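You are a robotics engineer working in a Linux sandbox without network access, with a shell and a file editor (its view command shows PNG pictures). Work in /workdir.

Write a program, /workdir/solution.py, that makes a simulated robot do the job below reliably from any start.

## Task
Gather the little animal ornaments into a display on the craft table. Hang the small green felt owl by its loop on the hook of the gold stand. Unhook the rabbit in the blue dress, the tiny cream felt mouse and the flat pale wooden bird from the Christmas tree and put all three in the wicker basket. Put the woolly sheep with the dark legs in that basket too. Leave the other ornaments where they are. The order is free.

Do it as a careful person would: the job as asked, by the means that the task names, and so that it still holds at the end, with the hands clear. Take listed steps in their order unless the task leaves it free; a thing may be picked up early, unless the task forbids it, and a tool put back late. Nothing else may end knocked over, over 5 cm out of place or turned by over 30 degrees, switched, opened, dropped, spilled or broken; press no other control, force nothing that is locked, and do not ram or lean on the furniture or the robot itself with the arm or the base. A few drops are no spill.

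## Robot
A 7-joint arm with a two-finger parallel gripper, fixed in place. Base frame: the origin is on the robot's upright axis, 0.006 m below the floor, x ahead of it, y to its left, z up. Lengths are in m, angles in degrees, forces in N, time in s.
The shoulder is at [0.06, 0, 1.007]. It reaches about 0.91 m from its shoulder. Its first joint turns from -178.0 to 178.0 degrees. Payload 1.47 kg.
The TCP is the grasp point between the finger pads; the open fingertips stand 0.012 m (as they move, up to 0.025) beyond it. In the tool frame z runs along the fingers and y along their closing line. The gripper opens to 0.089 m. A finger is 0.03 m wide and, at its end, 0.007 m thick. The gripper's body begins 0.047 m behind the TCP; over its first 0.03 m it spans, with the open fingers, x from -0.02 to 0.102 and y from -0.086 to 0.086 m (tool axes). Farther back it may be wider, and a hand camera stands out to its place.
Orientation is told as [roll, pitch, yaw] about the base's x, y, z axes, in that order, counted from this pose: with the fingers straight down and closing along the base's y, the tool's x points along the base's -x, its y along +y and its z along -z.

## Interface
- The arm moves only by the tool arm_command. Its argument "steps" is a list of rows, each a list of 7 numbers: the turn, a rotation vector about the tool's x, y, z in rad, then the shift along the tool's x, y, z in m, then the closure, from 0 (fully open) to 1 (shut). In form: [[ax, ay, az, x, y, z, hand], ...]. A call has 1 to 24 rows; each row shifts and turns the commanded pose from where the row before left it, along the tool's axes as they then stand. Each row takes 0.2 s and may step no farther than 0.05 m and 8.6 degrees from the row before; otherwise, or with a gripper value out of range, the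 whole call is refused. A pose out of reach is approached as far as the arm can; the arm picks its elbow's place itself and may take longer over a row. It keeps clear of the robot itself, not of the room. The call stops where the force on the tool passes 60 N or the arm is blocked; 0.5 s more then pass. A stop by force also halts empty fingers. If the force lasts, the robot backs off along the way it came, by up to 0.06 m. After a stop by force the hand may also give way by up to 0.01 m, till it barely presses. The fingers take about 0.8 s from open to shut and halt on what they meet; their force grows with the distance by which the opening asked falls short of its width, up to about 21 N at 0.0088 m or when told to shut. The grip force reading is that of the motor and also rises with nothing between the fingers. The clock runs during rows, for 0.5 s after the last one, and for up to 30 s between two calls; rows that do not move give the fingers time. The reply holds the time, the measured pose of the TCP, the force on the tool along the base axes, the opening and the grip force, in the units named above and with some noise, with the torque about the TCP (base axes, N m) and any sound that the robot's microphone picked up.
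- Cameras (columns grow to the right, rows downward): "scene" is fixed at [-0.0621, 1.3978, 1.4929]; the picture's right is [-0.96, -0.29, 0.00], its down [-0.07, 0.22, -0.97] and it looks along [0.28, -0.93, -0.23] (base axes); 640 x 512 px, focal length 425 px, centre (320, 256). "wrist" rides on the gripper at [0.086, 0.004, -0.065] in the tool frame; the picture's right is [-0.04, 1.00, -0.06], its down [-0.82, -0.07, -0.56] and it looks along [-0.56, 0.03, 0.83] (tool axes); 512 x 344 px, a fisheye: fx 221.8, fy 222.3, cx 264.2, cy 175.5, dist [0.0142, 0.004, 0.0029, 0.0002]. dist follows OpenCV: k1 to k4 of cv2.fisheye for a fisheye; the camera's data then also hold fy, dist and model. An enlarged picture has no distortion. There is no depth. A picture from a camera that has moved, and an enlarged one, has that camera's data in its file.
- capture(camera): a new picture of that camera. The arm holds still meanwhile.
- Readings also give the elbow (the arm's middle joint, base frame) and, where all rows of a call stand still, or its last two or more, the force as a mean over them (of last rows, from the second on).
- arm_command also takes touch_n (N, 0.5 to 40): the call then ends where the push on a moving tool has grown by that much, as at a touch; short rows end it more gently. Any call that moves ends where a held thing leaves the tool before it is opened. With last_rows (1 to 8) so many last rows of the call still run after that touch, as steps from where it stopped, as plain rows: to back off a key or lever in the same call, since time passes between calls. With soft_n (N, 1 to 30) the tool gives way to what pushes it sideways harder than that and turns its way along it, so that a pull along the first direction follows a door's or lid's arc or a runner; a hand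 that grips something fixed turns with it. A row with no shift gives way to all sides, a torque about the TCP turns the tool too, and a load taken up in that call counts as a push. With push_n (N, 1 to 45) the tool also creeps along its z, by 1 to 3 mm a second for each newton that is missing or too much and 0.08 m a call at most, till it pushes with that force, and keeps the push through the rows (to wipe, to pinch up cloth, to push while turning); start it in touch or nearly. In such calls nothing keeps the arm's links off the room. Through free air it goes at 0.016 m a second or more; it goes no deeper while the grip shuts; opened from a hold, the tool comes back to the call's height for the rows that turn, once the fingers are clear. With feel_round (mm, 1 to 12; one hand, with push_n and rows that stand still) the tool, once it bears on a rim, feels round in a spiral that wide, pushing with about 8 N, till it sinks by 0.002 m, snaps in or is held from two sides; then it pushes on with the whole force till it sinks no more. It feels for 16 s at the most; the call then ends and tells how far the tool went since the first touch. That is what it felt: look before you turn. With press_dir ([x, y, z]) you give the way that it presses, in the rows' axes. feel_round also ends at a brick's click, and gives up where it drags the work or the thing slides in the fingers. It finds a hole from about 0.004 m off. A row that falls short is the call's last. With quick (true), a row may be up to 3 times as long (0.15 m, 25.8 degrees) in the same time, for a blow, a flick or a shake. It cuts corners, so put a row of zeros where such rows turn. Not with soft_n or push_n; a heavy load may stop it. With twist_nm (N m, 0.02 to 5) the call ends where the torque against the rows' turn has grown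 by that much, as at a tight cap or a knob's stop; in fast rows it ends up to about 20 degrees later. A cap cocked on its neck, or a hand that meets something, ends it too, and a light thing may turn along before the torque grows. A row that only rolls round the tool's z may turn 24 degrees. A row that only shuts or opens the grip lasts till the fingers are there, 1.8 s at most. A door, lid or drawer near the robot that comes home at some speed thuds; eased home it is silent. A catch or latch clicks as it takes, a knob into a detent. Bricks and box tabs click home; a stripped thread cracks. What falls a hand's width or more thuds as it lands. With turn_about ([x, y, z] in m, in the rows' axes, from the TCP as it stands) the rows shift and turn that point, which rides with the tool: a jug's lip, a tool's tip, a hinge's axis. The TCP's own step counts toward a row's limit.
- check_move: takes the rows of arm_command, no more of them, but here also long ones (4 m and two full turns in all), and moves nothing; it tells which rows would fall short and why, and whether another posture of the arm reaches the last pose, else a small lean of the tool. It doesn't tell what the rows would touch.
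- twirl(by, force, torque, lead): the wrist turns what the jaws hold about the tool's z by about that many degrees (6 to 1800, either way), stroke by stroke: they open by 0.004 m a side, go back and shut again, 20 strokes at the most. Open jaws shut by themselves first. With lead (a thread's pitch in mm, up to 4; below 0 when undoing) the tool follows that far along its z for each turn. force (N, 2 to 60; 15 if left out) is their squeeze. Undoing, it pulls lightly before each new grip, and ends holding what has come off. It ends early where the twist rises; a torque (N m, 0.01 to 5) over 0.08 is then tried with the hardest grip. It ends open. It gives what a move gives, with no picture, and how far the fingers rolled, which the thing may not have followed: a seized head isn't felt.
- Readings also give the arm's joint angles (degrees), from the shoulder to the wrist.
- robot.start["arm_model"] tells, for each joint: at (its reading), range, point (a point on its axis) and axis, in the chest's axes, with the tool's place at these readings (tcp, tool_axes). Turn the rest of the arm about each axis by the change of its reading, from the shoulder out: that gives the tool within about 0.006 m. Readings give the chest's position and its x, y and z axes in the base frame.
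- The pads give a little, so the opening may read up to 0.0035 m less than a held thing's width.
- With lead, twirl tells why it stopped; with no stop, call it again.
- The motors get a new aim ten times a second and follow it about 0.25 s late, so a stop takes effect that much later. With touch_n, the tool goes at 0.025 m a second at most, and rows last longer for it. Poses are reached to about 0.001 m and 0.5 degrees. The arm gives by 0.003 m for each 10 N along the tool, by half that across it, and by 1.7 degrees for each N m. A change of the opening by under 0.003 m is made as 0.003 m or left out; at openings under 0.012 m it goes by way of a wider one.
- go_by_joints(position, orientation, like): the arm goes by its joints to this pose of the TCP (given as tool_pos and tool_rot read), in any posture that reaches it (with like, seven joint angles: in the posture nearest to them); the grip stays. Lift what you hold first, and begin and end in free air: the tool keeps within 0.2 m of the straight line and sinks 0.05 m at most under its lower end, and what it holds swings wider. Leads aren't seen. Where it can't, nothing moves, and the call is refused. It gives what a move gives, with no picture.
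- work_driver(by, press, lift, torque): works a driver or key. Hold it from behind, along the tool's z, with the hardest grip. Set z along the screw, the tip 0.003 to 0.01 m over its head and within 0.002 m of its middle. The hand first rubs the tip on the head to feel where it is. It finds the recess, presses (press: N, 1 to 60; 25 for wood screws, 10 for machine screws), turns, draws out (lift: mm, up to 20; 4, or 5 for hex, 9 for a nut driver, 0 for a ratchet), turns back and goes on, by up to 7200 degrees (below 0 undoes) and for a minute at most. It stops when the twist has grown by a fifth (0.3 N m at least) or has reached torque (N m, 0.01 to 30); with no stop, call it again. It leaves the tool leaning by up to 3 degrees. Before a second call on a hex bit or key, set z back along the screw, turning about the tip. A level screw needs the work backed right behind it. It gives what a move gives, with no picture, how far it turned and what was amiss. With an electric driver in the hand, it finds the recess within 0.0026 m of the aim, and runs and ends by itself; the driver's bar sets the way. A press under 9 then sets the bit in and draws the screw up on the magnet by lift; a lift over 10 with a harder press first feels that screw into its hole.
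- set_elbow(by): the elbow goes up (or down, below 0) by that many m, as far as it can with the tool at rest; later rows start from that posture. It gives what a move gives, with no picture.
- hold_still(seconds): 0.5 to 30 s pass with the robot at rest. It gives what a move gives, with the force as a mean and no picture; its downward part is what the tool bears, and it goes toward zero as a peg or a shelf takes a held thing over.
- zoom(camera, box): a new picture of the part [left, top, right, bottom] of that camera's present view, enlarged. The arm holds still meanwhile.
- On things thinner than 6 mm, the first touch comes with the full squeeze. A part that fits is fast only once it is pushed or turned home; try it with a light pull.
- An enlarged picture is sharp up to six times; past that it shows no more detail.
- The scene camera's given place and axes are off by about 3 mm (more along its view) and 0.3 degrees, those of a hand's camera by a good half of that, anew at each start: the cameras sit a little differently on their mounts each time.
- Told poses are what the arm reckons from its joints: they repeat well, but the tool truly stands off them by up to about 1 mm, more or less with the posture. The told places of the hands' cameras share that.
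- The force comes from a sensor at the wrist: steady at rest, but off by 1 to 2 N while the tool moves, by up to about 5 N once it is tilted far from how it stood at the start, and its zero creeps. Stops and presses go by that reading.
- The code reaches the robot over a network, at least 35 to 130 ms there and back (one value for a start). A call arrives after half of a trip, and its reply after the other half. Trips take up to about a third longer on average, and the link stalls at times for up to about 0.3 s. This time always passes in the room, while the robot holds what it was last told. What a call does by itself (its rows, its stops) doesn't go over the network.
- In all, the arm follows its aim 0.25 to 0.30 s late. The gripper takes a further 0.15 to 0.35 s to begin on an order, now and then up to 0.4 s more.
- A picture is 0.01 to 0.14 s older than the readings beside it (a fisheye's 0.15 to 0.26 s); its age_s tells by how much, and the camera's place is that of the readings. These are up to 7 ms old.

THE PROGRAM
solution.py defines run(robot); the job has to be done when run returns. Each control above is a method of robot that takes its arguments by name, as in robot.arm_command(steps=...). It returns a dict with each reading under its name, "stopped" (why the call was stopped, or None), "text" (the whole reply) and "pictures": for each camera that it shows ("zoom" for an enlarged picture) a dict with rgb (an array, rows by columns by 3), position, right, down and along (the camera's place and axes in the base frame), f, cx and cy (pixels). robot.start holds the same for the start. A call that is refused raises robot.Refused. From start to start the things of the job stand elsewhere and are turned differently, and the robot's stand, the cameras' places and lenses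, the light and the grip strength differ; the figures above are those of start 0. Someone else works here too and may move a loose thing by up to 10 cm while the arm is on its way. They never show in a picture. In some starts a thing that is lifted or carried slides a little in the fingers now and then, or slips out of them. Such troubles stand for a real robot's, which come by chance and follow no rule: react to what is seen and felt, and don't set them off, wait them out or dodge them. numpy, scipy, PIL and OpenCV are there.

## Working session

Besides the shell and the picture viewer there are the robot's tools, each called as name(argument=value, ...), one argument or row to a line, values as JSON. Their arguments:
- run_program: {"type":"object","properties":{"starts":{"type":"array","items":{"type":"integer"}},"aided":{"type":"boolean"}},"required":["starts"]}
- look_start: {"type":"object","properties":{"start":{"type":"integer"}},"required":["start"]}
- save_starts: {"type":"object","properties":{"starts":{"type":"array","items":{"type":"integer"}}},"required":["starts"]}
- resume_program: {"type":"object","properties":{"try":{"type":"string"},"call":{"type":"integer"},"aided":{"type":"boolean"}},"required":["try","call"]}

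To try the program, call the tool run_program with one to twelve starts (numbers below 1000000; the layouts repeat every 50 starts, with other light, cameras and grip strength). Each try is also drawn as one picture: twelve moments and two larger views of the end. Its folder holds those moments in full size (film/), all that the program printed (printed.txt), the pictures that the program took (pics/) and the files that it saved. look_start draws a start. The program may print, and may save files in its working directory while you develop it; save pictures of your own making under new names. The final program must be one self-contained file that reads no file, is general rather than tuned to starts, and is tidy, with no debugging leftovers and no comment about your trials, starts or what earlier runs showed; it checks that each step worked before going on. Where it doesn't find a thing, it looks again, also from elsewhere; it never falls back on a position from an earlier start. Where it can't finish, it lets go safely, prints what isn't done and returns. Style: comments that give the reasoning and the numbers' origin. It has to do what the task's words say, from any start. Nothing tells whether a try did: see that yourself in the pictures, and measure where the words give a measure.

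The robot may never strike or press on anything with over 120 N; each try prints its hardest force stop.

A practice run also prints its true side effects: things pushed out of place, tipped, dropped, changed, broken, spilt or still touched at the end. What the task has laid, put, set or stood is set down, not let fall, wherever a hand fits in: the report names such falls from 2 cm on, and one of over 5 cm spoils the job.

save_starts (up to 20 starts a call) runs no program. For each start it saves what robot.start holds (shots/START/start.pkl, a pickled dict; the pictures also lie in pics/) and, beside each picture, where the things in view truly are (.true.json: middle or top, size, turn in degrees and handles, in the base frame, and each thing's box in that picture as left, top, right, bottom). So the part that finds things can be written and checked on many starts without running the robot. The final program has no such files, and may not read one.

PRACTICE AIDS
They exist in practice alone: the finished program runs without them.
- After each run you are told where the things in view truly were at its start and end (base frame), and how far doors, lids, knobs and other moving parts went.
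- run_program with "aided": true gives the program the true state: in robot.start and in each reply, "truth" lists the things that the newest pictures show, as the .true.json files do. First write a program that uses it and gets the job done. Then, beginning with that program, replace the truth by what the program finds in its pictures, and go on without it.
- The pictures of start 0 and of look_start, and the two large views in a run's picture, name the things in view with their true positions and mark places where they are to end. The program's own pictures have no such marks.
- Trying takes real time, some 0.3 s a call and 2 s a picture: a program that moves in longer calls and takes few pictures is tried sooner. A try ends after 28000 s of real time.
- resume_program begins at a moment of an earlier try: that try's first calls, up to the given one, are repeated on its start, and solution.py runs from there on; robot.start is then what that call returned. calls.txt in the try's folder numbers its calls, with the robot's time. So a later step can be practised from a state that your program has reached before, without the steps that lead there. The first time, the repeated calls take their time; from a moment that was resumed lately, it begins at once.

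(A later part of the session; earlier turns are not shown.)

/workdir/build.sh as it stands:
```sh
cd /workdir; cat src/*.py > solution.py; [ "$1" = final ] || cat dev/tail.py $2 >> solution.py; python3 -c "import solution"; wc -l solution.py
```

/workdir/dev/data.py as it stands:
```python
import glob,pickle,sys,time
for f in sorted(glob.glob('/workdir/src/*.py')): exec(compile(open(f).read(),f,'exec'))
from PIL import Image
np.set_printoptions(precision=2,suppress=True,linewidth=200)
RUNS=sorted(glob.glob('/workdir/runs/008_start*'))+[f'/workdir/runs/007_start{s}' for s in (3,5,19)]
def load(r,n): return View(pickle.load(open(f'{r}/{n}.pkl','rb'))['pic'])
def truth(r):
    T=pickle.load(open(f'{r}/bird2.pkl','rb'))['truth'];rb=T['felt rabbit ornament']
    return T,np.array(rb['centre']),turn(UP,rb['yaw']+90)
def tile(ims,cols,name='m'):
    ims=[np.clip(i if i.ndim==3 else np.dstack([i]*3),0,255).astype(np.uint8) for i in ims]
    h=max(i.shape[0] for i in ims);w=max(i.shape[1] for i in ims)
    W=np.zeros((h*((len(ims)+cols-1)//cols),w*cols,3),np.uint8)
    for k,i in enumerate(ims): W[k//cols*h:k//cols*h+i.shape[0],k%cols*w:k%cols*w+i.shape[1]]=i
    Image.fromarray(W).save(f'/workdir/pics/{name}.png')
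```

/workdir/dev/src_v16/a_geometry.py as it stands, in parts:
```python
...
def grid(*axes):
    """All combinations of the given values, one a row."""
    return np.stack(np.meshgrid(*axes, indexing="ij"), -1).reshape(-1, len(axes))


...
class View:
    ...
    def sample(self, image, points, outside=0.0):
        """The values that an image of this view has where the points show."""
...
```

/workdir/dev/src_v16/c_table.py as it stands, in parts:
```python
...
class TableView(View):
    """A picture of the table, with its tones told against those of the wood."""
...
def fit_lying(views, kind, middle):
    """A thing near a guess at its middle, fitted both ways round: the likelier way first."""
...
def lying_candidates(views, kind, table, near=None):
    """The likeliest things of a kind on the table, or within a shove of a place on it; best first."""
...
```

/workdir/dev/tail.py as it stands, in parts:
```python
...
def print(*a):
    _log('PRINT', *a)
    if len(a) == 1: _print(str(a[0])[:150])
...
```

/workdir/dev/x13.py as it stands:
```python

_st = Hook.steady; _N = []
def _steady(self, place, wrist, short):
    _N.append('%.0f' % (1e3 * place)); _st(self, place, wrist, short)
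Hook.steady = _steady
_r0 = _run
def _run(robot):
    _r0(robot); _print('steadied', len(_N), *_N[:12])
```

```bash
cd /workdir; sh build.sh dev dev/x13.py; cd dev; cat pp.py; python3 pp.py 4 250 121_start1035:last12
```

```text
1768 solution.py
from data import *
# usage: pp.py cols size run:lastN ...   (pictures from pics/)
ims=[];n=int(sys.argv[2])
for g in sys.argv[3:]:
    run,sel=g.split(':')
    fs=sorted(glob.glob('/workdir/runs/'+run+'/pics/*.png'))
    fs=fs[-int(sel):] if sel.isdigit() else sorted(glob.glob('/workdir/runs/'+run+'/pics/'+sel+'.png'))
    for f in fs:
        im=cv2.imread(f)[...,::-1].copy()
        k=n/max(im.shape[:2]);im=cv2.resize(im,None,fx=k,fy=k,interpolation=cv2.INTER_AREA)
        cv2.putText(im,f.split('_start')[1][:-4].replace('/pics',''),(2,12),0,0.42,(255,255,0),1);ims.append(im)
tile(ims,int(sys.argv[1]))Traceback (most recent call last):
  File "/workdir/dev/pp.py", line 12, in <module>
    tile(ims,int(sys.argv[1]))
    ~~~~^^^^^^^^^^^^^^^^^^^^^^
  File "/workdir/dev/data.py", line 12, in tile
    h=max(i.shape[0] for i in ims);w=max(i.shape[1] for i in ims)
ValueError: max() iterable argument is empty
```

View /workdir/pics/m.png

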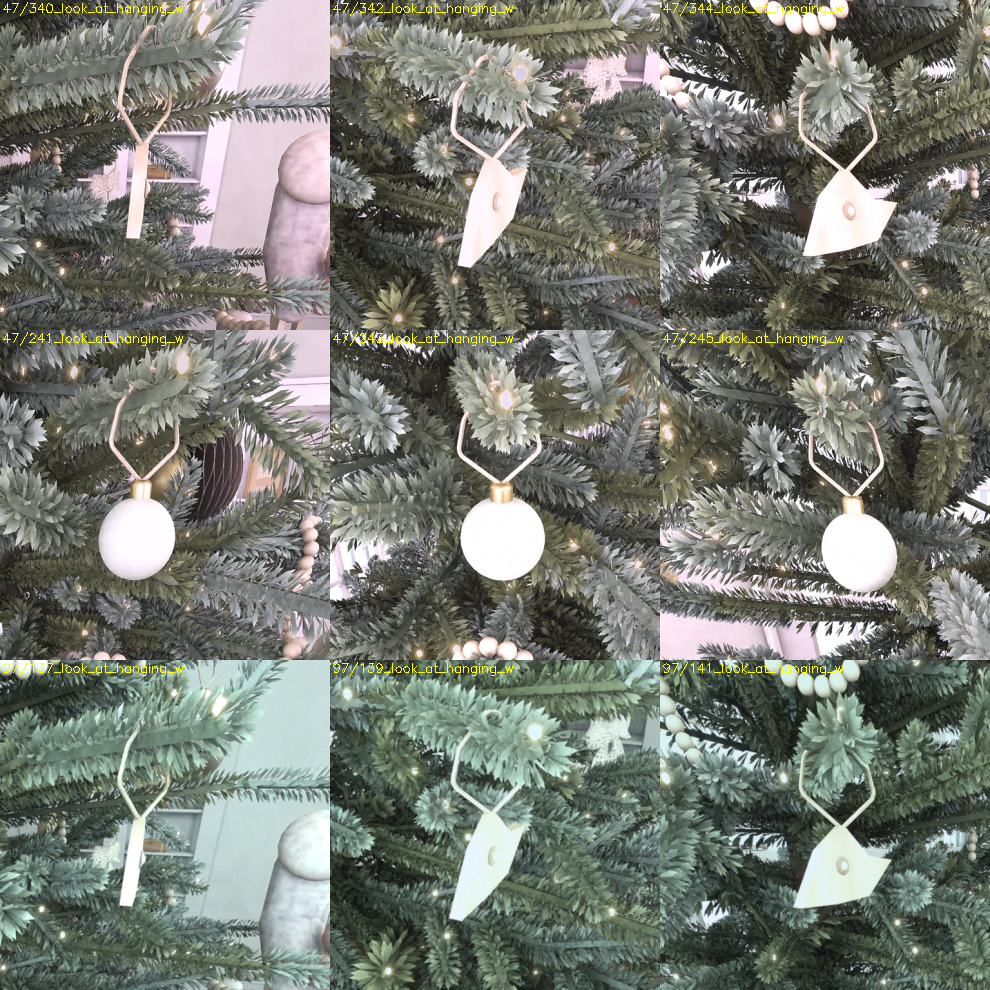

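run_program(
  starts=[1027,1031,1035],
)

```text
start 1027: the program ran to its end; ended at 650 s after 354 calls; force stops 0; side effects: none; picture: runs/122_start1027/film.png
truly, at the start (base frame, m): felt owl ornament middle [0.401, 0.483, 0.782], turned 50.0 degrees; display stand hook top [0.529, 0.654, 1.071], turned -131.0 degrees; wooden bird ornament middle [0.581, -0.043, 1.399], turned -41.0 degrees; wicker basket middle [0.076, 0.669, 0.817], turned 124.0 degrees; felt rabbit ornament middle [0.644, -0.1, 1.598], turned -41.0 degrees; felt mouse ornament middle [0.615, -0.024, 1.526], turned -41.0 degrees; felt sheep ornament middle [0.345, 0.373, 0.781], turned 52.0 degrees; large lace bow middle [0.498, -0.152, 1.135], turned -41.0 degrees; large ribbon bow middle [0.527, -0.229, 1.247], turned -41.0 degrees; pink paper honeycomb drop middle [0.564, -0.219, 1.072], turned -41.0 degrees; knitted skate ornament middle [0.595, -0.273, 1.334], turned -41.0 degrees; teal paper honeycomb ball middle [0.727, 0.188, 1.311], turned -41.0 degrees
truly, at the end (base frame, m): felt owl ornament middle [0.526, 0.656, 1.031], turned 166.0 degrees; display stand hook top [0.529, 0.654, 1.071], turned -131.0 degrees; wooden bird ornament middle [0.147, 0.632, 0.785], turned 152.0 degrees; wicker basket middle [0.077, 0.671, 0.817], turned 124.0 degrees; felt rabbit ornament middle [0.077, 0.691, 0.808], turned 179.0 degrees; felt mouse ornament middle [0.124, 0.65, 0.789], turned 105.0 degrees; felt sheep ornament middle [0.084, 0.688, 0.788], turned -46.0 degrees
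truly, parts that move: green fold-out ornament cover turns from 0 (shut) to 355 (open) degrees: -0 at the start, -0 to -0 on the way, -0 at the end; right table drawer slides from 0 (shut) to 320 (open) mm: 0 at the start, 0 to 0 on the way, 0 at the end; brown fold-out ornament cover turns from 0 (shut) to 355 (open) degrees: 354.8 at the start, 354.8 to 354.8 on the way, 354.8 at the end
The owl: it slipped from the fingers.
The owl: it has to be taken anew where there is more room.
All five animals are in their places.
steadied 0

start 1031: the program ran to its end; ended at 515 s after 269 calls; force stops 0; side effects: none; picture: runs/122_start1031/film.png
truly, at the start (base frame, m): felt owl ornament middle [0.509, -0.031, 0.768], turned 1.0 degrees; display stand hook top [0.721, -0.008, 1.057], turned 161.0 degrees; wicker basket middle [0.407, 0.356, 0.803], turned 100.0 degrees; felt rabbit ornament middle [0.231, -0.598, 1.585], turned -89.0 degrees; felt mouse ornament middle [0.27, -0.526, 1.513], turned -89.0 degrees; felt sheep ornament middle [0.389, -0.061, 0.767], turned 3.0 degrees
truly, at the end (base frame, m): felt owl ornament middle [0.726, 0.004, 1.018], turned 102.0 degrees; display stand hook top [0.721, -0.007, 1.057], turned 161.0 degrees; wooden bird ornament middle [0.429, 0.434, 0.771], turned -113.0 degrees; wicker basket middle [0.408, 0.358, 0.803], turned 100.0 degrees; felt rabbit ornament middle [0.4, 0.341, 0.793], turned 72.0 degrees; felt mouse ornament middle [0.374, 0.334, 0.776], turned -103.0 degrees; felt sheep ornament middle [0.441, 0.357, 0.776], turned 101.0 degrees
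truly, parts that move: green fold-out ornament cover turns from 0 (shut) to 355 (open) degrees: -0 at the start, -0 to -0 on the way, -0 at the end; brown fold-out ornament cover turns from 0 (shut) to 355 (open) degrees: 354.8 at the start, 354.8 to 354.8 on the way, 354.8 at the end
All five animals are in their places.
steadied 0

start 1035: the program ran to its end; ended at 626 s after 337 calls; force stops 0; side effects: none; picture: runs/122_start1035/film.png
truly, at the start (base frame, m): felt owl ornament middle [0.427, 0.463, 0.776], turned 47.0 degrees; display stand hook top [0.535, 0.642, 1.065], turned -127.0 degrees; wicker basket middle [0.225, 0.583, 0.81], turned 55.0 degrees; felt rabbit ornament middle [0.626, -0.137, 1.593], turned -45.0 degrees; felt mouse ornament middle [0.603, -0.058, 1.521], turned -45.0 degrees; felt sheep ornament middle [0.357, 0.353, 0.776], turned 54.0 degrees; large lace bow middle [0.477, -0.178, 1.13], turned -45.0 degrees; large ribbon bow middle [0.5, -0.257, 1.242], turned -45.0 degrees; pink paper honeycomb drop middle [0.537, -0.249, 1.067], turned -45.0 degrees; knitted skate ornament middle [0.564, -0.305, 1.328], turned -45.0 degrees; teal paper honeycomb ball middle [0.73, 0.145, 1.306], turned -45.0 degrees
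truly, at the end (base frame, m): felt owl ornament middle [0.526, 0.648, 1.026], turned -9.0 degrees; display stand hook top [0.535, 0.642, 1.065], turned -127.0 degrees; wooden bird ornament middle [0.199, 0.499, 0.779], turned 51.0 degrees; wicker basket middle [0.226, 0.583, 0.81], turned 55.0 degrees; felt rabbit ornament middle [0.241, 0.595, 0.8], turned 33.0 degrees; felt mouse ornament middle [0.266, 0.581, 0.784], turned 20.0 degrees; felt sheep ornament middle [0.201, 0.614, 0.783], turned -132.0 degrees
truly, parts that move: green fold-out ornament cover turns from 0 (shut) to 355 (open) degrees: -0 at the start, -0 to -0 on the way, -0 at the end; right table drawer slides from 0 (shut) to 320 (open) mm: 0 at the start, 0 to 0 on the way, 0 at the end; brown fold-out ornament cover turns from 0 (shut) to 355 (open) degrees: 354.8 at the start, 354.8 to 354.8 on the way, 354.8 at the end
The owl: it slipped from the fingers.
All five animals are in their places.
steadied 0
```

```bash
cd /workdir/dev; ls ../runs/121_start1035/pics | wc -l; ls ../runs/121_start1035/pics | tail -4; ls ../runs/121_start1031/pics/*.png | wc -l; python3 pp.py 5 210 121_start1035:20
```

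```text
374
682_zoom.json
682_zoom.png
684_zoom.json
684_zoom.png
240
```

View /workdir/pics/m.png

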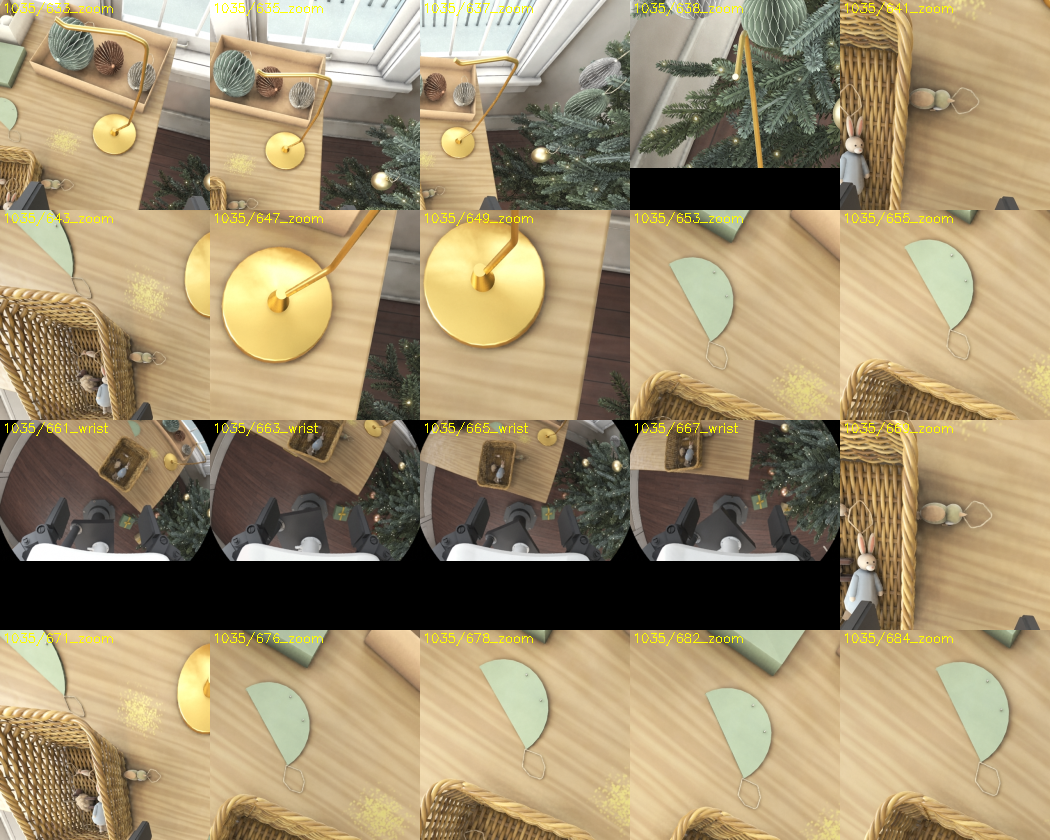

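```bash
cd /workdir; cat src/c_table.py
```

```text
# ----------------------------------------------------------------------------
# Seeing the things on the table
# ----------------------------------------------------------------------------


class TableView(View):
    """A picture of the table, with its tones told against those of the wood."""

    def __init__(self, picture):
        super().__init__(picture)
        # The table top is by far the largest bright, warm surface in view. Warmth is capped, or the
        # gold foot would outshine it; the lowest rows show the hand.
        red, _, blue = np.moveaxis(blur(self.rgb, 2), -1, 0)
        warmth = np.minimum(1.3 * red - blue, 0.55 * red)
        warmth[-len(warmth) // 5:] = 0
        tones = self.tones()
        coarseness = np.log(blur(np.abs(tones[..., 0] - blur(tones[..., 0], 1.2)), 2) + 0.002)
        tones = np.dstack([tones, coarseness])
        tones -= np.median(tones[warmth > 0.7 * np.percentile(warmth, 95)], 0)
        self.gold = tones[..., 2]
        # A tint is brightness, redness, yellowness and coarseness, scaled to a like spread on bare wood.
        self.tint = tones * np.float32([0.2, 1, 1, 0.08])
        self.wood = np.abs(blur(self.tint[..., :3], 1)).max(2) < 0.07


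def table_places(height, spacing):
    """A level grid over what the arm reaches ahead of it and to its sides."""
    places = grid(np.arange(-0.25, 1.05, spacing), np.arange(-1, 1, spacing), [height])
    return places[np.abs(np.linalg.norm(places[:, :2], axis=1) - 0.66) < 0.39]


def table_height(views):
    """The height at which the wood's grain and outline agree between the views."""
    details = []
    for view in views:
        bright = cv2.erode(np.uint8(view.tint[..., 0] > -0.07), np.ones((7, 7)))
        detail = (blur(view.tint, 0.7) - blur(view.tint, 3)) * [3, 1, 1, 0]
        details.append(np.clip(detail, -0.02, 0.02) * (bright * (blur(view.wood, 15) > 0.4))[..., None])

    def agreement(height):
        seen = np.array([v.sample(d, table_places(height, 4 * MM)) for v, d in zip(views, details)])
        return (seen.sum(0)**2).sum() / ((seen**2).sum() + 1e-9)

    rough = max(np.arange(0.6, 0.95, 8 * MM), key=agreement)
    return float(max(rough + MM * np.arange(-8, 9), key=agreement))


class Pattern:
    """How a thing looks from above: patches of tint, with a margin of bare wood around them.

    Each patch is (x, y, half length, half width) in mm and a tint. `height` is that of its widest
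    outline over the table; `squareness` is 2 for ellipses and more for rounded boxes.
    """

    def __init__(self, patches, height, spacing, squareness=2):
        self.height = height
        self.hue = np.multiply(patches[0][1], [0, 1, 1, 1])  # what is left of its main tint in any shade
        self.radius = MM * min(patches[0][0][2:])
        steps = spacing * np.arange(-40, 41)
        points = grid(steps, steps, [0]) @ turn(UP, 17)  # askew, so no row runs along an edge
        tints, used = np.zeros((len(points), 4)), np.zeros(len(points), bool)
        for patch, tint in patches:
            offsets, halves = points[:, :2] - MM * np.array(patch[:2]), MM * np.array(patch[2:])
            tints[np.linalg.norm(offsets / halves, squareness, axis=1) < 1] = tint
            used |= np.linalg.norm(offsets / (halves + 3 * spacing), squareness, axis=1) < 1
        self.points, self.inside = points[used], tints[used].any(1)
        self.middle, self.length = self.points[self.inside].mean(0), np.ptp(self.points[self.inside], axis=0).max()
        sides = (unit(self.points - self.middle + 1e-9) @ heading(np.arange(0.0, 360, 20)).T > 0.9)
        sides[self.inside] = False
        self.sides = np.float32(sides / sides.sum(0))  # weights that average the margin sector by sector
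        # Tints far outside the pattern's own belong to the floor or the tree, and must not dominate.
        slack = 0.3 * np.ptp(tints, axis=0)
        self.lowest, self.highest = np.float32([tints.min(0) - slack, tints.max(0) + slack])
        self.slopes = np.float32(np.linalg.qr(self.points + UP)[0])
        self.tints = self.evened(np.float32(tints[used]))

    def evened(self, tints):
        """Tints without their mean and without any steady slope, such as the edge of a shadow gives."""
        return tints - self.slopes @ (self.slopes.T @ tints)

    def spill(self, tints):
        """How far the hue goes on past the outline on its worst side: about 1 on the tip of a larger thing."""
        hue = tints @ np.float32(self.hue)
        sides = hue @ self.sides
        wood = np.median(sides, 1)
        return (sides.max(1) - wood) / np.maximum(hue[:, self.inside].mean(1) - wood, 1e-6)

    def likeness(self, views, positions, rotations):
        """Correlation with the pictures, 1 at best; contrasts as faint as the grain count little."""
        points, values = placed(self.points, positions, rotations), []
        for view in views:
            tints = view.sample(view.tint, points)
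            seen = self.evened(np.clip(tints, self.lowest, self.highest))
            spread = np.sqrt(((seen**2).mean((1, 2)) + 0.015**2) * (self.tints**2).mean())
            # Wicker and gold share their hue with the floor beyond the table's edge.
            doubt = 0.4 * ramp(self.spill(tints), 0.8, 1.2) if self.hue[2] < 0 else 0
            values.append((seen * self.tints).mean((1, 2)) / spread * (1 - doubt))
        # The two best views count: the hand or the basket may hide a thing from the others.
        return np.sort(values, 0)[-2:].mean(0)


# Tints as measured against the wood. The animals lie with the knot at the origin and the loop along x.
GREEN_FELT, WING = (0.06, -0.13, -0.02, 0), (0.05, -0.07, -0.04, 0)
WOOL, DARK_FELT = (0.08, -0.10, -0.08, 0), (-0.07, 0, -0.15, 0)
CREAM, BLUE_FELT = (0.04, -0.09, -0.13, 0), (0.04, -0.2, -0.26, 0)
WICKER, GOLD = (-0.03, 0, 0.09, 0.09), (0, -0.05, 0.25, 0)
PATTERNS = {
    "owl": Pattern([((-33, 0, 17.5, 12), GREEN_FELT), ((-11.5, 0, 11, 13.7), GREEN_FELT),
                    ((-31, 13.5, 13, 3), WING), ((-31, -13.5, 13, 3), WING)], 15 * MM, 2.5 * MM),
    "sheep": Pattern([((-17, 4, 16, 23), WOOL), ((-13, 25, 5, 5), WOOL), ((-11, -21, 6, 9), DARK_FELT),
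                      ((-41, -6, 9, 3.5), DARK_FELT), ((-41, 16, 9, 3.5), DARK_FELT)], 15 * MM, 3 * MM),
    "mouse": Pattern([((-25, 0, 12, 7), CREAM), ((-5, 0, 7, 5.5), CREAM)], 10 * MM, 2 * MM),
    "bird": Pattern([((-20, 0, 10, 22), CREAM), ((-10, -2, 8, 10), CREAM), ((-25, -19, 5, 8), CREAM),
                     ((-17, 22, 4, 8), CREAM)], 4 * MM, 2.5 * MM),
    "rabbit": Pattern([((-84, 0, 25, 21), BLUE_FELT), ((-62, 0, 19, 16), BLUE_FELT), ((-33, 0, 10, 11), CREAM),
                       ((-12, 0, 12, 7), CREAM), ((-119, 0, 10, 9), CREAM)], 20 * MM, 4 * MM),
    "basket": Pattern([((0, 0, 134, 97), WICKER)], 88 * MM, 9 * MM, squareness=7),
    "foot": Pattern([((0, 0, 58, 58), GOLD)], 6 * MM, 6 * MM),
}


class Lying(NamedTuple):
    likeness: float
    middle: np.ndarray
    yaw: float
    origin: np.ndarray


def fit_lying(views, kind, middle):
    """A thing near a guess at its middle, fitted both ways round: the likelier way first."""
    pattern = PATTERNS[kind]

    def pose(rows):
        # The last parameter's sign tells which side is up.
        R = turn(UP, rows[:, 3]) @ turn(X, 180 * (rows[:, 4] < 0))
        return rows[:, :3] - R @ pattern.middle, R

    def score(rows):
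        return pattern.likeness(views, *pose(rows))

    # Only several views can tell the height.
    reach, rise = 0.12 * pattern.length, 4 * MM if len(views) > 1 else 0
    rows = np.append(middle, [0, 0]) + grid([0], [0], [0], np.arange(0, 360, 20), [-1, 1])
    rough, _ = climb(score, rows, [reach, reach, rise, 10, 0], rounds=4, samples=150)
    fits = []
    for yaw in rough[3], rough[3] + 180:
        sides = [climb(score, [*rough[:3], yaw, side], [reach / 2, reach / 2, rise, 5, 0], rounds=5, samples=50)
                 for side in (-1, 1)]
        best, likeness = max(sides, key=lambda side: side[1])
        fits.append(Lying(likeness, best[:3], best[3], pose(best[None])[0][0]))
    return sorted(fits, key=lambda fit: -fit.likeness)


def lying_candidates(views, kind, table, near=None):
    """The likeliest things of a kind on the table, or within a shove of a place on it; best first."""
    pattern = PATTERNS[kind]
    places = table_places(table + pattern.height, max(5 * MM, pattern.radius / 6))
    if near is not None:
        places = places[np.linalg.norm(level(places - near), axis=1) < 0.14]
    ring = pattern.radius * heading(np.arange(0.0, 360, 30))
    inner, outer = places[:, None] + 0.6 * ring[::3], places[:, None] + ring * (1.3 + 0.02 / pattern.radius)
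    # A cheap first sieve: the right hue in the middle, and wood rather than that hue around it.
    merits = []
    for view in views:
        hue = np.clip(view.tint @ pattern.hue / (pattern.hue @ pattern.hue), 0, 0.8)
        merits.append((view.sample(hue, inner).mean(1) - view.sample(hue, outer).mean(1))
                      * np.sqrt(view.sample(view.wood, outer).mean(1)))
    chosen = best_apart(places, np.sort(merits, 0)[-2:].mean(0), 0.03 + pattern.radius, 6 if near is None else 3)
    fits = [fit_lying(views, kind, places[i])[0] for i in chosen]
    return sorted(fits, key=lambda fit: -fit.likeness)


# The stand's 6 mm rod from its upturned tip down to the middle of its foot, with the hook along x.
ROD = MM * np.array([(74.5, 0, 306), (65.5, 0, 298), (-11, 0, 298), (-41, 0, 287), (-48, 0, 183),
                     (-35, 0, 70), (0, 0, 15)])
ROD_THICKNESS = 6 * MM


def rod_score(views, feet, yaws):
    """The share of the stand's upper half that shows as a line yellower than what lies behind it."""
    points, directions = along_polyline(ROD[:5], 6 * MM)
    R = turn(UP, yaws)
    points, directions = placed(points, feet, R), placed(directions, 0 * feet, R)
    return np.mean([np.tanh(line_contrast(v, v.gold, points, directions, 0.7 * ROD_THICKNESS) / 0.15)
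                    .clip(0).mean(1) for v in views], 0)


class Stand:
    """The gold stand, fitted near a guess at its foot."""

    def __init__(self, views, foot):
        def score(rows):
            return rod_score(views, rows[:, :3], rows[:, 3])

        steps = MM * np.arange(-16, 17, 4)
        rows = np.append(foot, 0) + grid(steps, steps, steps[3:-3], np.arange(0, 360, 5))
        best, self.score = climb(score, rows[np.argsort(-score(rows))[:8]], [3 * MM] * 3 + [3])
        self.foot, self.yaw = best[:3], best[3]
        self.out = heading(self.yaw)
        self.tip, self.bend = self.foot + ROD[:2] @ turn(UP, self.yaw).T

    def offset_in(self, view):
        """Where an enlarged view shows the stand, against where it was measured; and how clearly.

        The whole outline is matched, ends and all: seen along its hook, the stand is one straight line.
        """
        width = view.pixels(ROD_THICKNESS, self.tip)
        corners = view.project(self.foot + ROD @ turn(UP, self.yaw).T)
        rod = cv2.polylines(np.zeros_like(view.gold), [np.int32(corners)], False, 1, round(width))
        gold = ramp(view.gold - np.median(view.gold), 0.1, 0.4)
        rod, gold = (blur(image, 0.2 * width) - blur(image, width) for image in (rod, gold))
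        # The search goes three times as far as the fixed camera's usual error. The outline's top is never cut off.
        margin = round(4 * width)
        match = cv2.matchTemplate(np.pad(gold, ((margin, 0), (0, 0))), rod[:-margin, margin:-margin],
                                  cv2.TM_CCORR_NORMED)
        _, clarity, _, corner = cv2.minMaxLoc(match)
        return view.axes[:, :2] @ np.subtract(corner, margin) * ROD_THICKNESS / width, clarity

    def refined(self, view, offset):
        """That offset by the tip's bright end face, if it shows: the outline's height may be 9 mm off."""
        steps = MM * np.arange(-12, 12.1, 0.5)
        offsets = offset + grid(steps / 2, steps, [0]) @ view.axes.T
        ring = ROD_THICKNESS / 2 * heading(np.arange(0.0, 360, 20)) @ view.axes.T
        inside, outside = (view.sample(view.tones()[..., 0], self.tip + offsets[:, None] + size * ring)
                           for size in (0.66, 1.4))
        # The face is brighter than nearly all around it by 13 % or more, chance spots by a third of that.
        contrast = np.percentile(inside.min(1, keepdims=True) - outside, 20, axis=1)
        return offsets[np.argmax(contrast)] if contrast.max() > 0.13 else offset
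```

```bash
cd /workdir/dev; cat ../runs/121_start1035/pics/641_zoom.json; echo; cat > pj.py <<'EOF'
from data import *
import json
def P(run,n):
    f=glob.glob(f'/workdir/runs/{run}/pics/{n:03d}_*.png')[0];d=json.load(open(f[:-3]+'json'))
    d=d.get('camera',d) if isinstance(d.get('camera'),dict) else d
    d['rgb']=cv2.imread(f)[...,::-1].copy();return d
EOF
cat > t_1035.py <<'EOF'
from pj import *
true=np.array([0.369,0.56,0.778]);ims=[]
for ns in ((641,643),(669,671)):
    pics=[P('121_start1035',n) for n in ns];V=[TableView(p) for p in pics]
    for f in lying_candidates(V,'owl',0.76,true): print(ns,f)
    f=fit_lying(V,'owl',true)[0];print('  at truth',f,[round(fit_lying([v],'owl',f.middle)[0].likeness,2) for v in V],[v.eye for v in V])
    g=np.linspace(-.06,.06,200);Q=(grid(g,g,[0])+f.middle).reshape(200,200,3)
    for v in V:
        t=v.sample(v.tint,Q);ims+=[v.sample(v.rgb,Q)]+[128+600*t[...,k] for k in range(3)]
tile(ims[:8],4)
EOF
python3 t_1035.py
```

```text
{"position": [0.3515, 0.555, 1.0034], "right": [0.8729, -0.4859, -0.0429], "down": [-0.4503, -0.8365, 0.3122], "along": [-0.1875, -0.2532, -0.949], "f": 427.5, "cx": 211.2, "cy": 407.0, "age_s": 0.217}
(641, 643) Lying(likeness=0.4410167336463928, middle=array([0.36, 0.57, 0.78]), yaw=np.float64(125.49368302913165), origin=array([0.34, 0.59, 0.78]))
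(641, 643) Lying(likeness=0.18457424640655518, middle=array([0.27, 0.45, 0.77]), yaw=np.float64(191.47550441474073), origin=array([0.24, 0.45, 0.77]))
(641, 643) Lying(likeness=0.12247613072395325, middle=array([0.45, 0.65, 0.78]), yaw=np.float64(291.8153366104859), origin=array([0.46, 0.63, 0.78]))
  at truth Lying(likeness=0.440518856048584, middle=array([0.36, 0.57, 0.78]), yaw=np.float64(114.42050838466824), origin=array([0.35, 0.59, 0.78])) [0.47, 0.43] [array([0.35, 0.56, 1.  ]), array([0.44, 0.49, 1.  ])]
(669, 671) Lying(likeness=0.4424014389514923, middle=array([0.36, 0.57, 0.78]), yaw=np.float64(115.52910119730934), origin=array([0.35, 0.59, 0.78]))
(669, 671) Lying(likeness=0.18741247057914734, middle=array([0.28, 0.45, 0.79]), yaw=np.float64(207.81966753965165), origin=array([0.26, 0.44, 0.79]))
(669, 671) Lying(likeness=0.12790636718273163, middle=array([0.44, 0.65, 0.79]), yaw=np.float64(283.27778319757476), origin=array([0.45, 0.62, 0.79]))
  at truth Lying(likeness=0.44231972098350525, middle=array([0.36, 0.57, 0.78]), yaw=np.float64(116.20445590327608), origin=array([0.35, 0.59, 0.78])) [0.45, 0.45] [array([0.36, 0.55, 1.  ]), array([0.45, 0.49, 1.  ])]
```

View /workdir/pics/m.png

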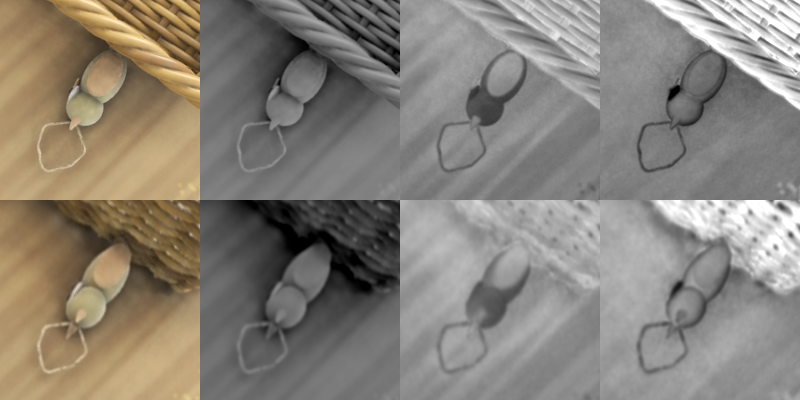

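```bash
cd /workdir/dev; python3 - <<'EOF'
from data import *
fs=sorted(glob.glob('/workdir/runs/121_start1031/pics/*.png'))[:95]
import json
ims=[]
for f in fs:
    d=json.load(open(f[:-3]+'json'))
    if 'zoom' in f or d['position'][2]<1.12:
        im=cv2.imread(f)[...,::-1].copy()
        if 'wrist' in f: im=im[0:250,140:390]
        im=cv2.resize(im,(140,140),interpolation=cv2.INTER_AREA);cv2.putText(im,f.split('/')[-1][:5],(2,12),0,0.42,(255,255,0),1);ims.append(im)
tile(ims[:48],8)
EOF
```

```text
(no output)
```

View /workdir/pics/m.png

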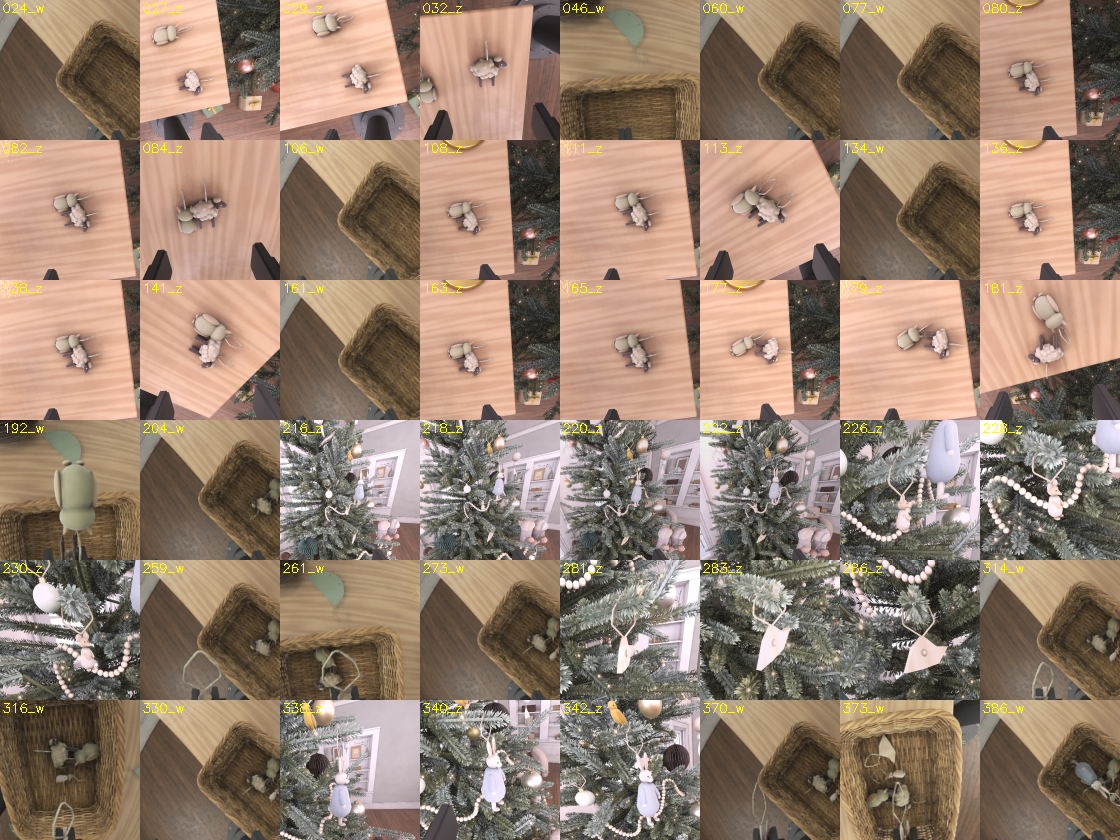

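```bash
cd /workdir; head -c 900 dev/scatter.py; cat src/d_owl.py | sed -n 5,90p
```

```text
import glob,re,numpy as np
for f in sorted(glob.glob('/workdir/runs/0[3-9]*/log.txt')):
    L=open(f).read().split('\n')
    for i,l in enumerate(L):
        if 'PRINT' in l and 'slipped' in l:
          try:
            j=max(j for j in range(i) if re.match(r'\d+ \w',L[j]))
            p=np.array(re.search(r'\[([^\]]*)\]',L[j]).group(1).split(),float)
            k=[m for m in (re.search(r'fit:(\w+)/1|FIT Lying (sheep|owl)/2',x) for x in L[:i]) if m]
            kind=(re.search(r'The (\w+):',l) or k[-1]); kind=[g for g in kind.groups() if g][0]
            nx=[m for m in (re.search(r'FIT Lying '+kind+r'/4 likeness=(\S+) middle=\[([^\]]*)\]',x) for x in L[i:]) if m]
            if nx: q=np.array(nx[0].group(2).split(),float); print(f[14:26],kind,L[j].split()[1],'h',round(p[2]-q[2],2),'scatter',np.round(100*(q-p)[:2]),nx[0].group(1))
            else: print(f[14:26],kind,'-')
          ex# ----------------------------------------------------------------------------


class LoopView(View):
    """A picture in which to look for cord.

    With an earlier view from the same fixed camera, only what has changed since is kept.
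    """

    def __init__(self, picture, before=None):
        super().__init__(picture)
        self.marks = (self.tones() - (before.tones() if before else 0)) * [1, 2, 2]

    def cord(self, points, directions):
        """Evidence (0..1) for a line that differs from both its sides in the same way."""
        aside = CORD * unit(np.cross(points - self.eye, directions) + 1e-9)
        middle, left, right = (self.sample(self.marks, points + k * aside) for k in (0, 1, -1))
        return np.tanh(np.sqrt(((middle - left) * (middle - right)).sum(-1).clip(0)) / 0.4)


class Loop(NamedTuple):
    knot: np.ndarray
    axes: np.ndarray
    seen: np.ndarray  # how much of the cord each view shows

    def moved(self, position, axes):
        """The loop in the base frame, if it was told in a frame with this pose."""
        return self._replace(knot=position + axes @ self.knot, axes=axes @ self.axes)

    def relative(self, position, axes):
        """The reverse of `moved`."""
        return self.moved(-axes.T @ position, axes.T)

    def centred(self):
        """The loop (in the tool's frame) once the pads have squared its animal up between them."""
        knot, up = self.knot * [1, 0, 1], unit(self.axes[:, 2] * [1, 0, 1])
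        return self._replace(knot=knot, axes=np.column_stack([Y, np.cross(up, Y), up]))


def fit_loop(views, knot, axes, reach, tilts=(0,), rolls=(0,)):
    """A loop near a guess: within a reach (mm, along its own axes), tilted in its plane or rolled."""
    points, directions = along_polyline(LOOP, 3 * MM)

    def pose(rows):
        R = axes @ turn(X, rows[:, 3]) @ turn(Y, rows[:, 4]) @ turn(UP, rows[:, 5])
        return knot + (LOOP_MIDDLE + rows[:, :3]) @ axes.T - R @ LOOP_MIDDLE, R

    def seen(rows):
        knots, R = pose(rows)
        cord = placed(points, knots, R), placed(directions, 0 * knots, R)
        return np.array([view.cord(*cord).mean(1) for view in views])

    def score(rows):
        # A slight pull to the guess settles what the pictures leave open. Lines beyond the reach
        # belong to the room.
        pull = 0.03 * np.linalg.norm(rows / [0.01, 0.01, 0.01, 30, 30, 90], axis=1)
        return seen(rows).mean(0) - pull - (np.abs(rows[:, :3]) / MM > np.add(reach, 0.5)).any(1)

    rows = grid(*(MM * np.arange(-far, far + 0.1, 1.5) for far in reach), tilts, [0], rolls)
    best, _ = climb(score, rows[np.argsort(-score(rows))[:30]], [1.5 * MM] * 3 + [6] * 3, rounds=14)
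    (knot_found,), (axes_found,) = pose(best[None])
    return Loop(knot_found, axes_found, seen(best[None])[:, 0])


def lying_loop(views, thing):
    """The loop of a lying animal, on edge, flat or anywhere between."""
    on_edge = np.column_stack([heading(thing.yaw + 90), UP, heading(thing.yaw)])
    return fit_loop(views, thing.origin, on_edge, (6, 9, 6), rolls=np.arange(-90, 90, 15))


def cord_on_rod(view, stand):
    """How far behind the bend a cord crosses in front of the gold rod; None if there is none.

    Anywhere else a loop seen edge on is too like the upright lines of the room behind it.
    """
    rod = along_polyline(stand.foot + ROD[:3] @ turn(UP, stand.yaw).T, 0.25 * MM)[0][12:]
    lines = rod + MM * np.arange(-10, 10, 0.5)[:, None, None] * UP
    # The rod shows within a few millimetres of where it was measured; only its yellowest 3 mm are used.
    lines = lines[np.argsort(view.sample(view.gold, lines).mean(1))[-6:]]
    breaks = line_contrast(view, -view.gold, lines, UP, 1.3 * CORD).mean(0)
    # Cord is less yellow than the rod by 0.3 or more, and the rod's own shine by a tenth of that.
    return (stand.bend - rod[np.argmax(breaks)]) @ stand.out if breaks.max() > 0.12 else None
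```

```bash
cd /workdir; ls; wc -l src/*; cat build.sh; ls runs | tail -20
```

```text
build.sh
dev
dump.py
pics
runs
shots
solution.py
src
start0
  166 src/a_geometry.py
  171 src/b_tree.py
  230 src/c_table.py
   86 src/d_owl.py
  230 src/e_arm.py
  153 src/f_room.py
  161 src/f_whook.py
  501 src/g_job.py
 1698 total
cd /workdir; cat src/*.py > solution.py; [ "$1" = final ] || cat dev/tail.py $2 >> solution.py; python3 -c "import solution"; wc -l solution.py
120_start541
120_start543
120_start544
120_start546
120_start548
121_start1003
121_start1007
121_start1011
121_start1015
121_start1019
121_start1023
121_start1027
121_start1031
121_start1035
121_start1039
121_start1043
121_start1047
122_start1027
122_start1031
122_start1035
```

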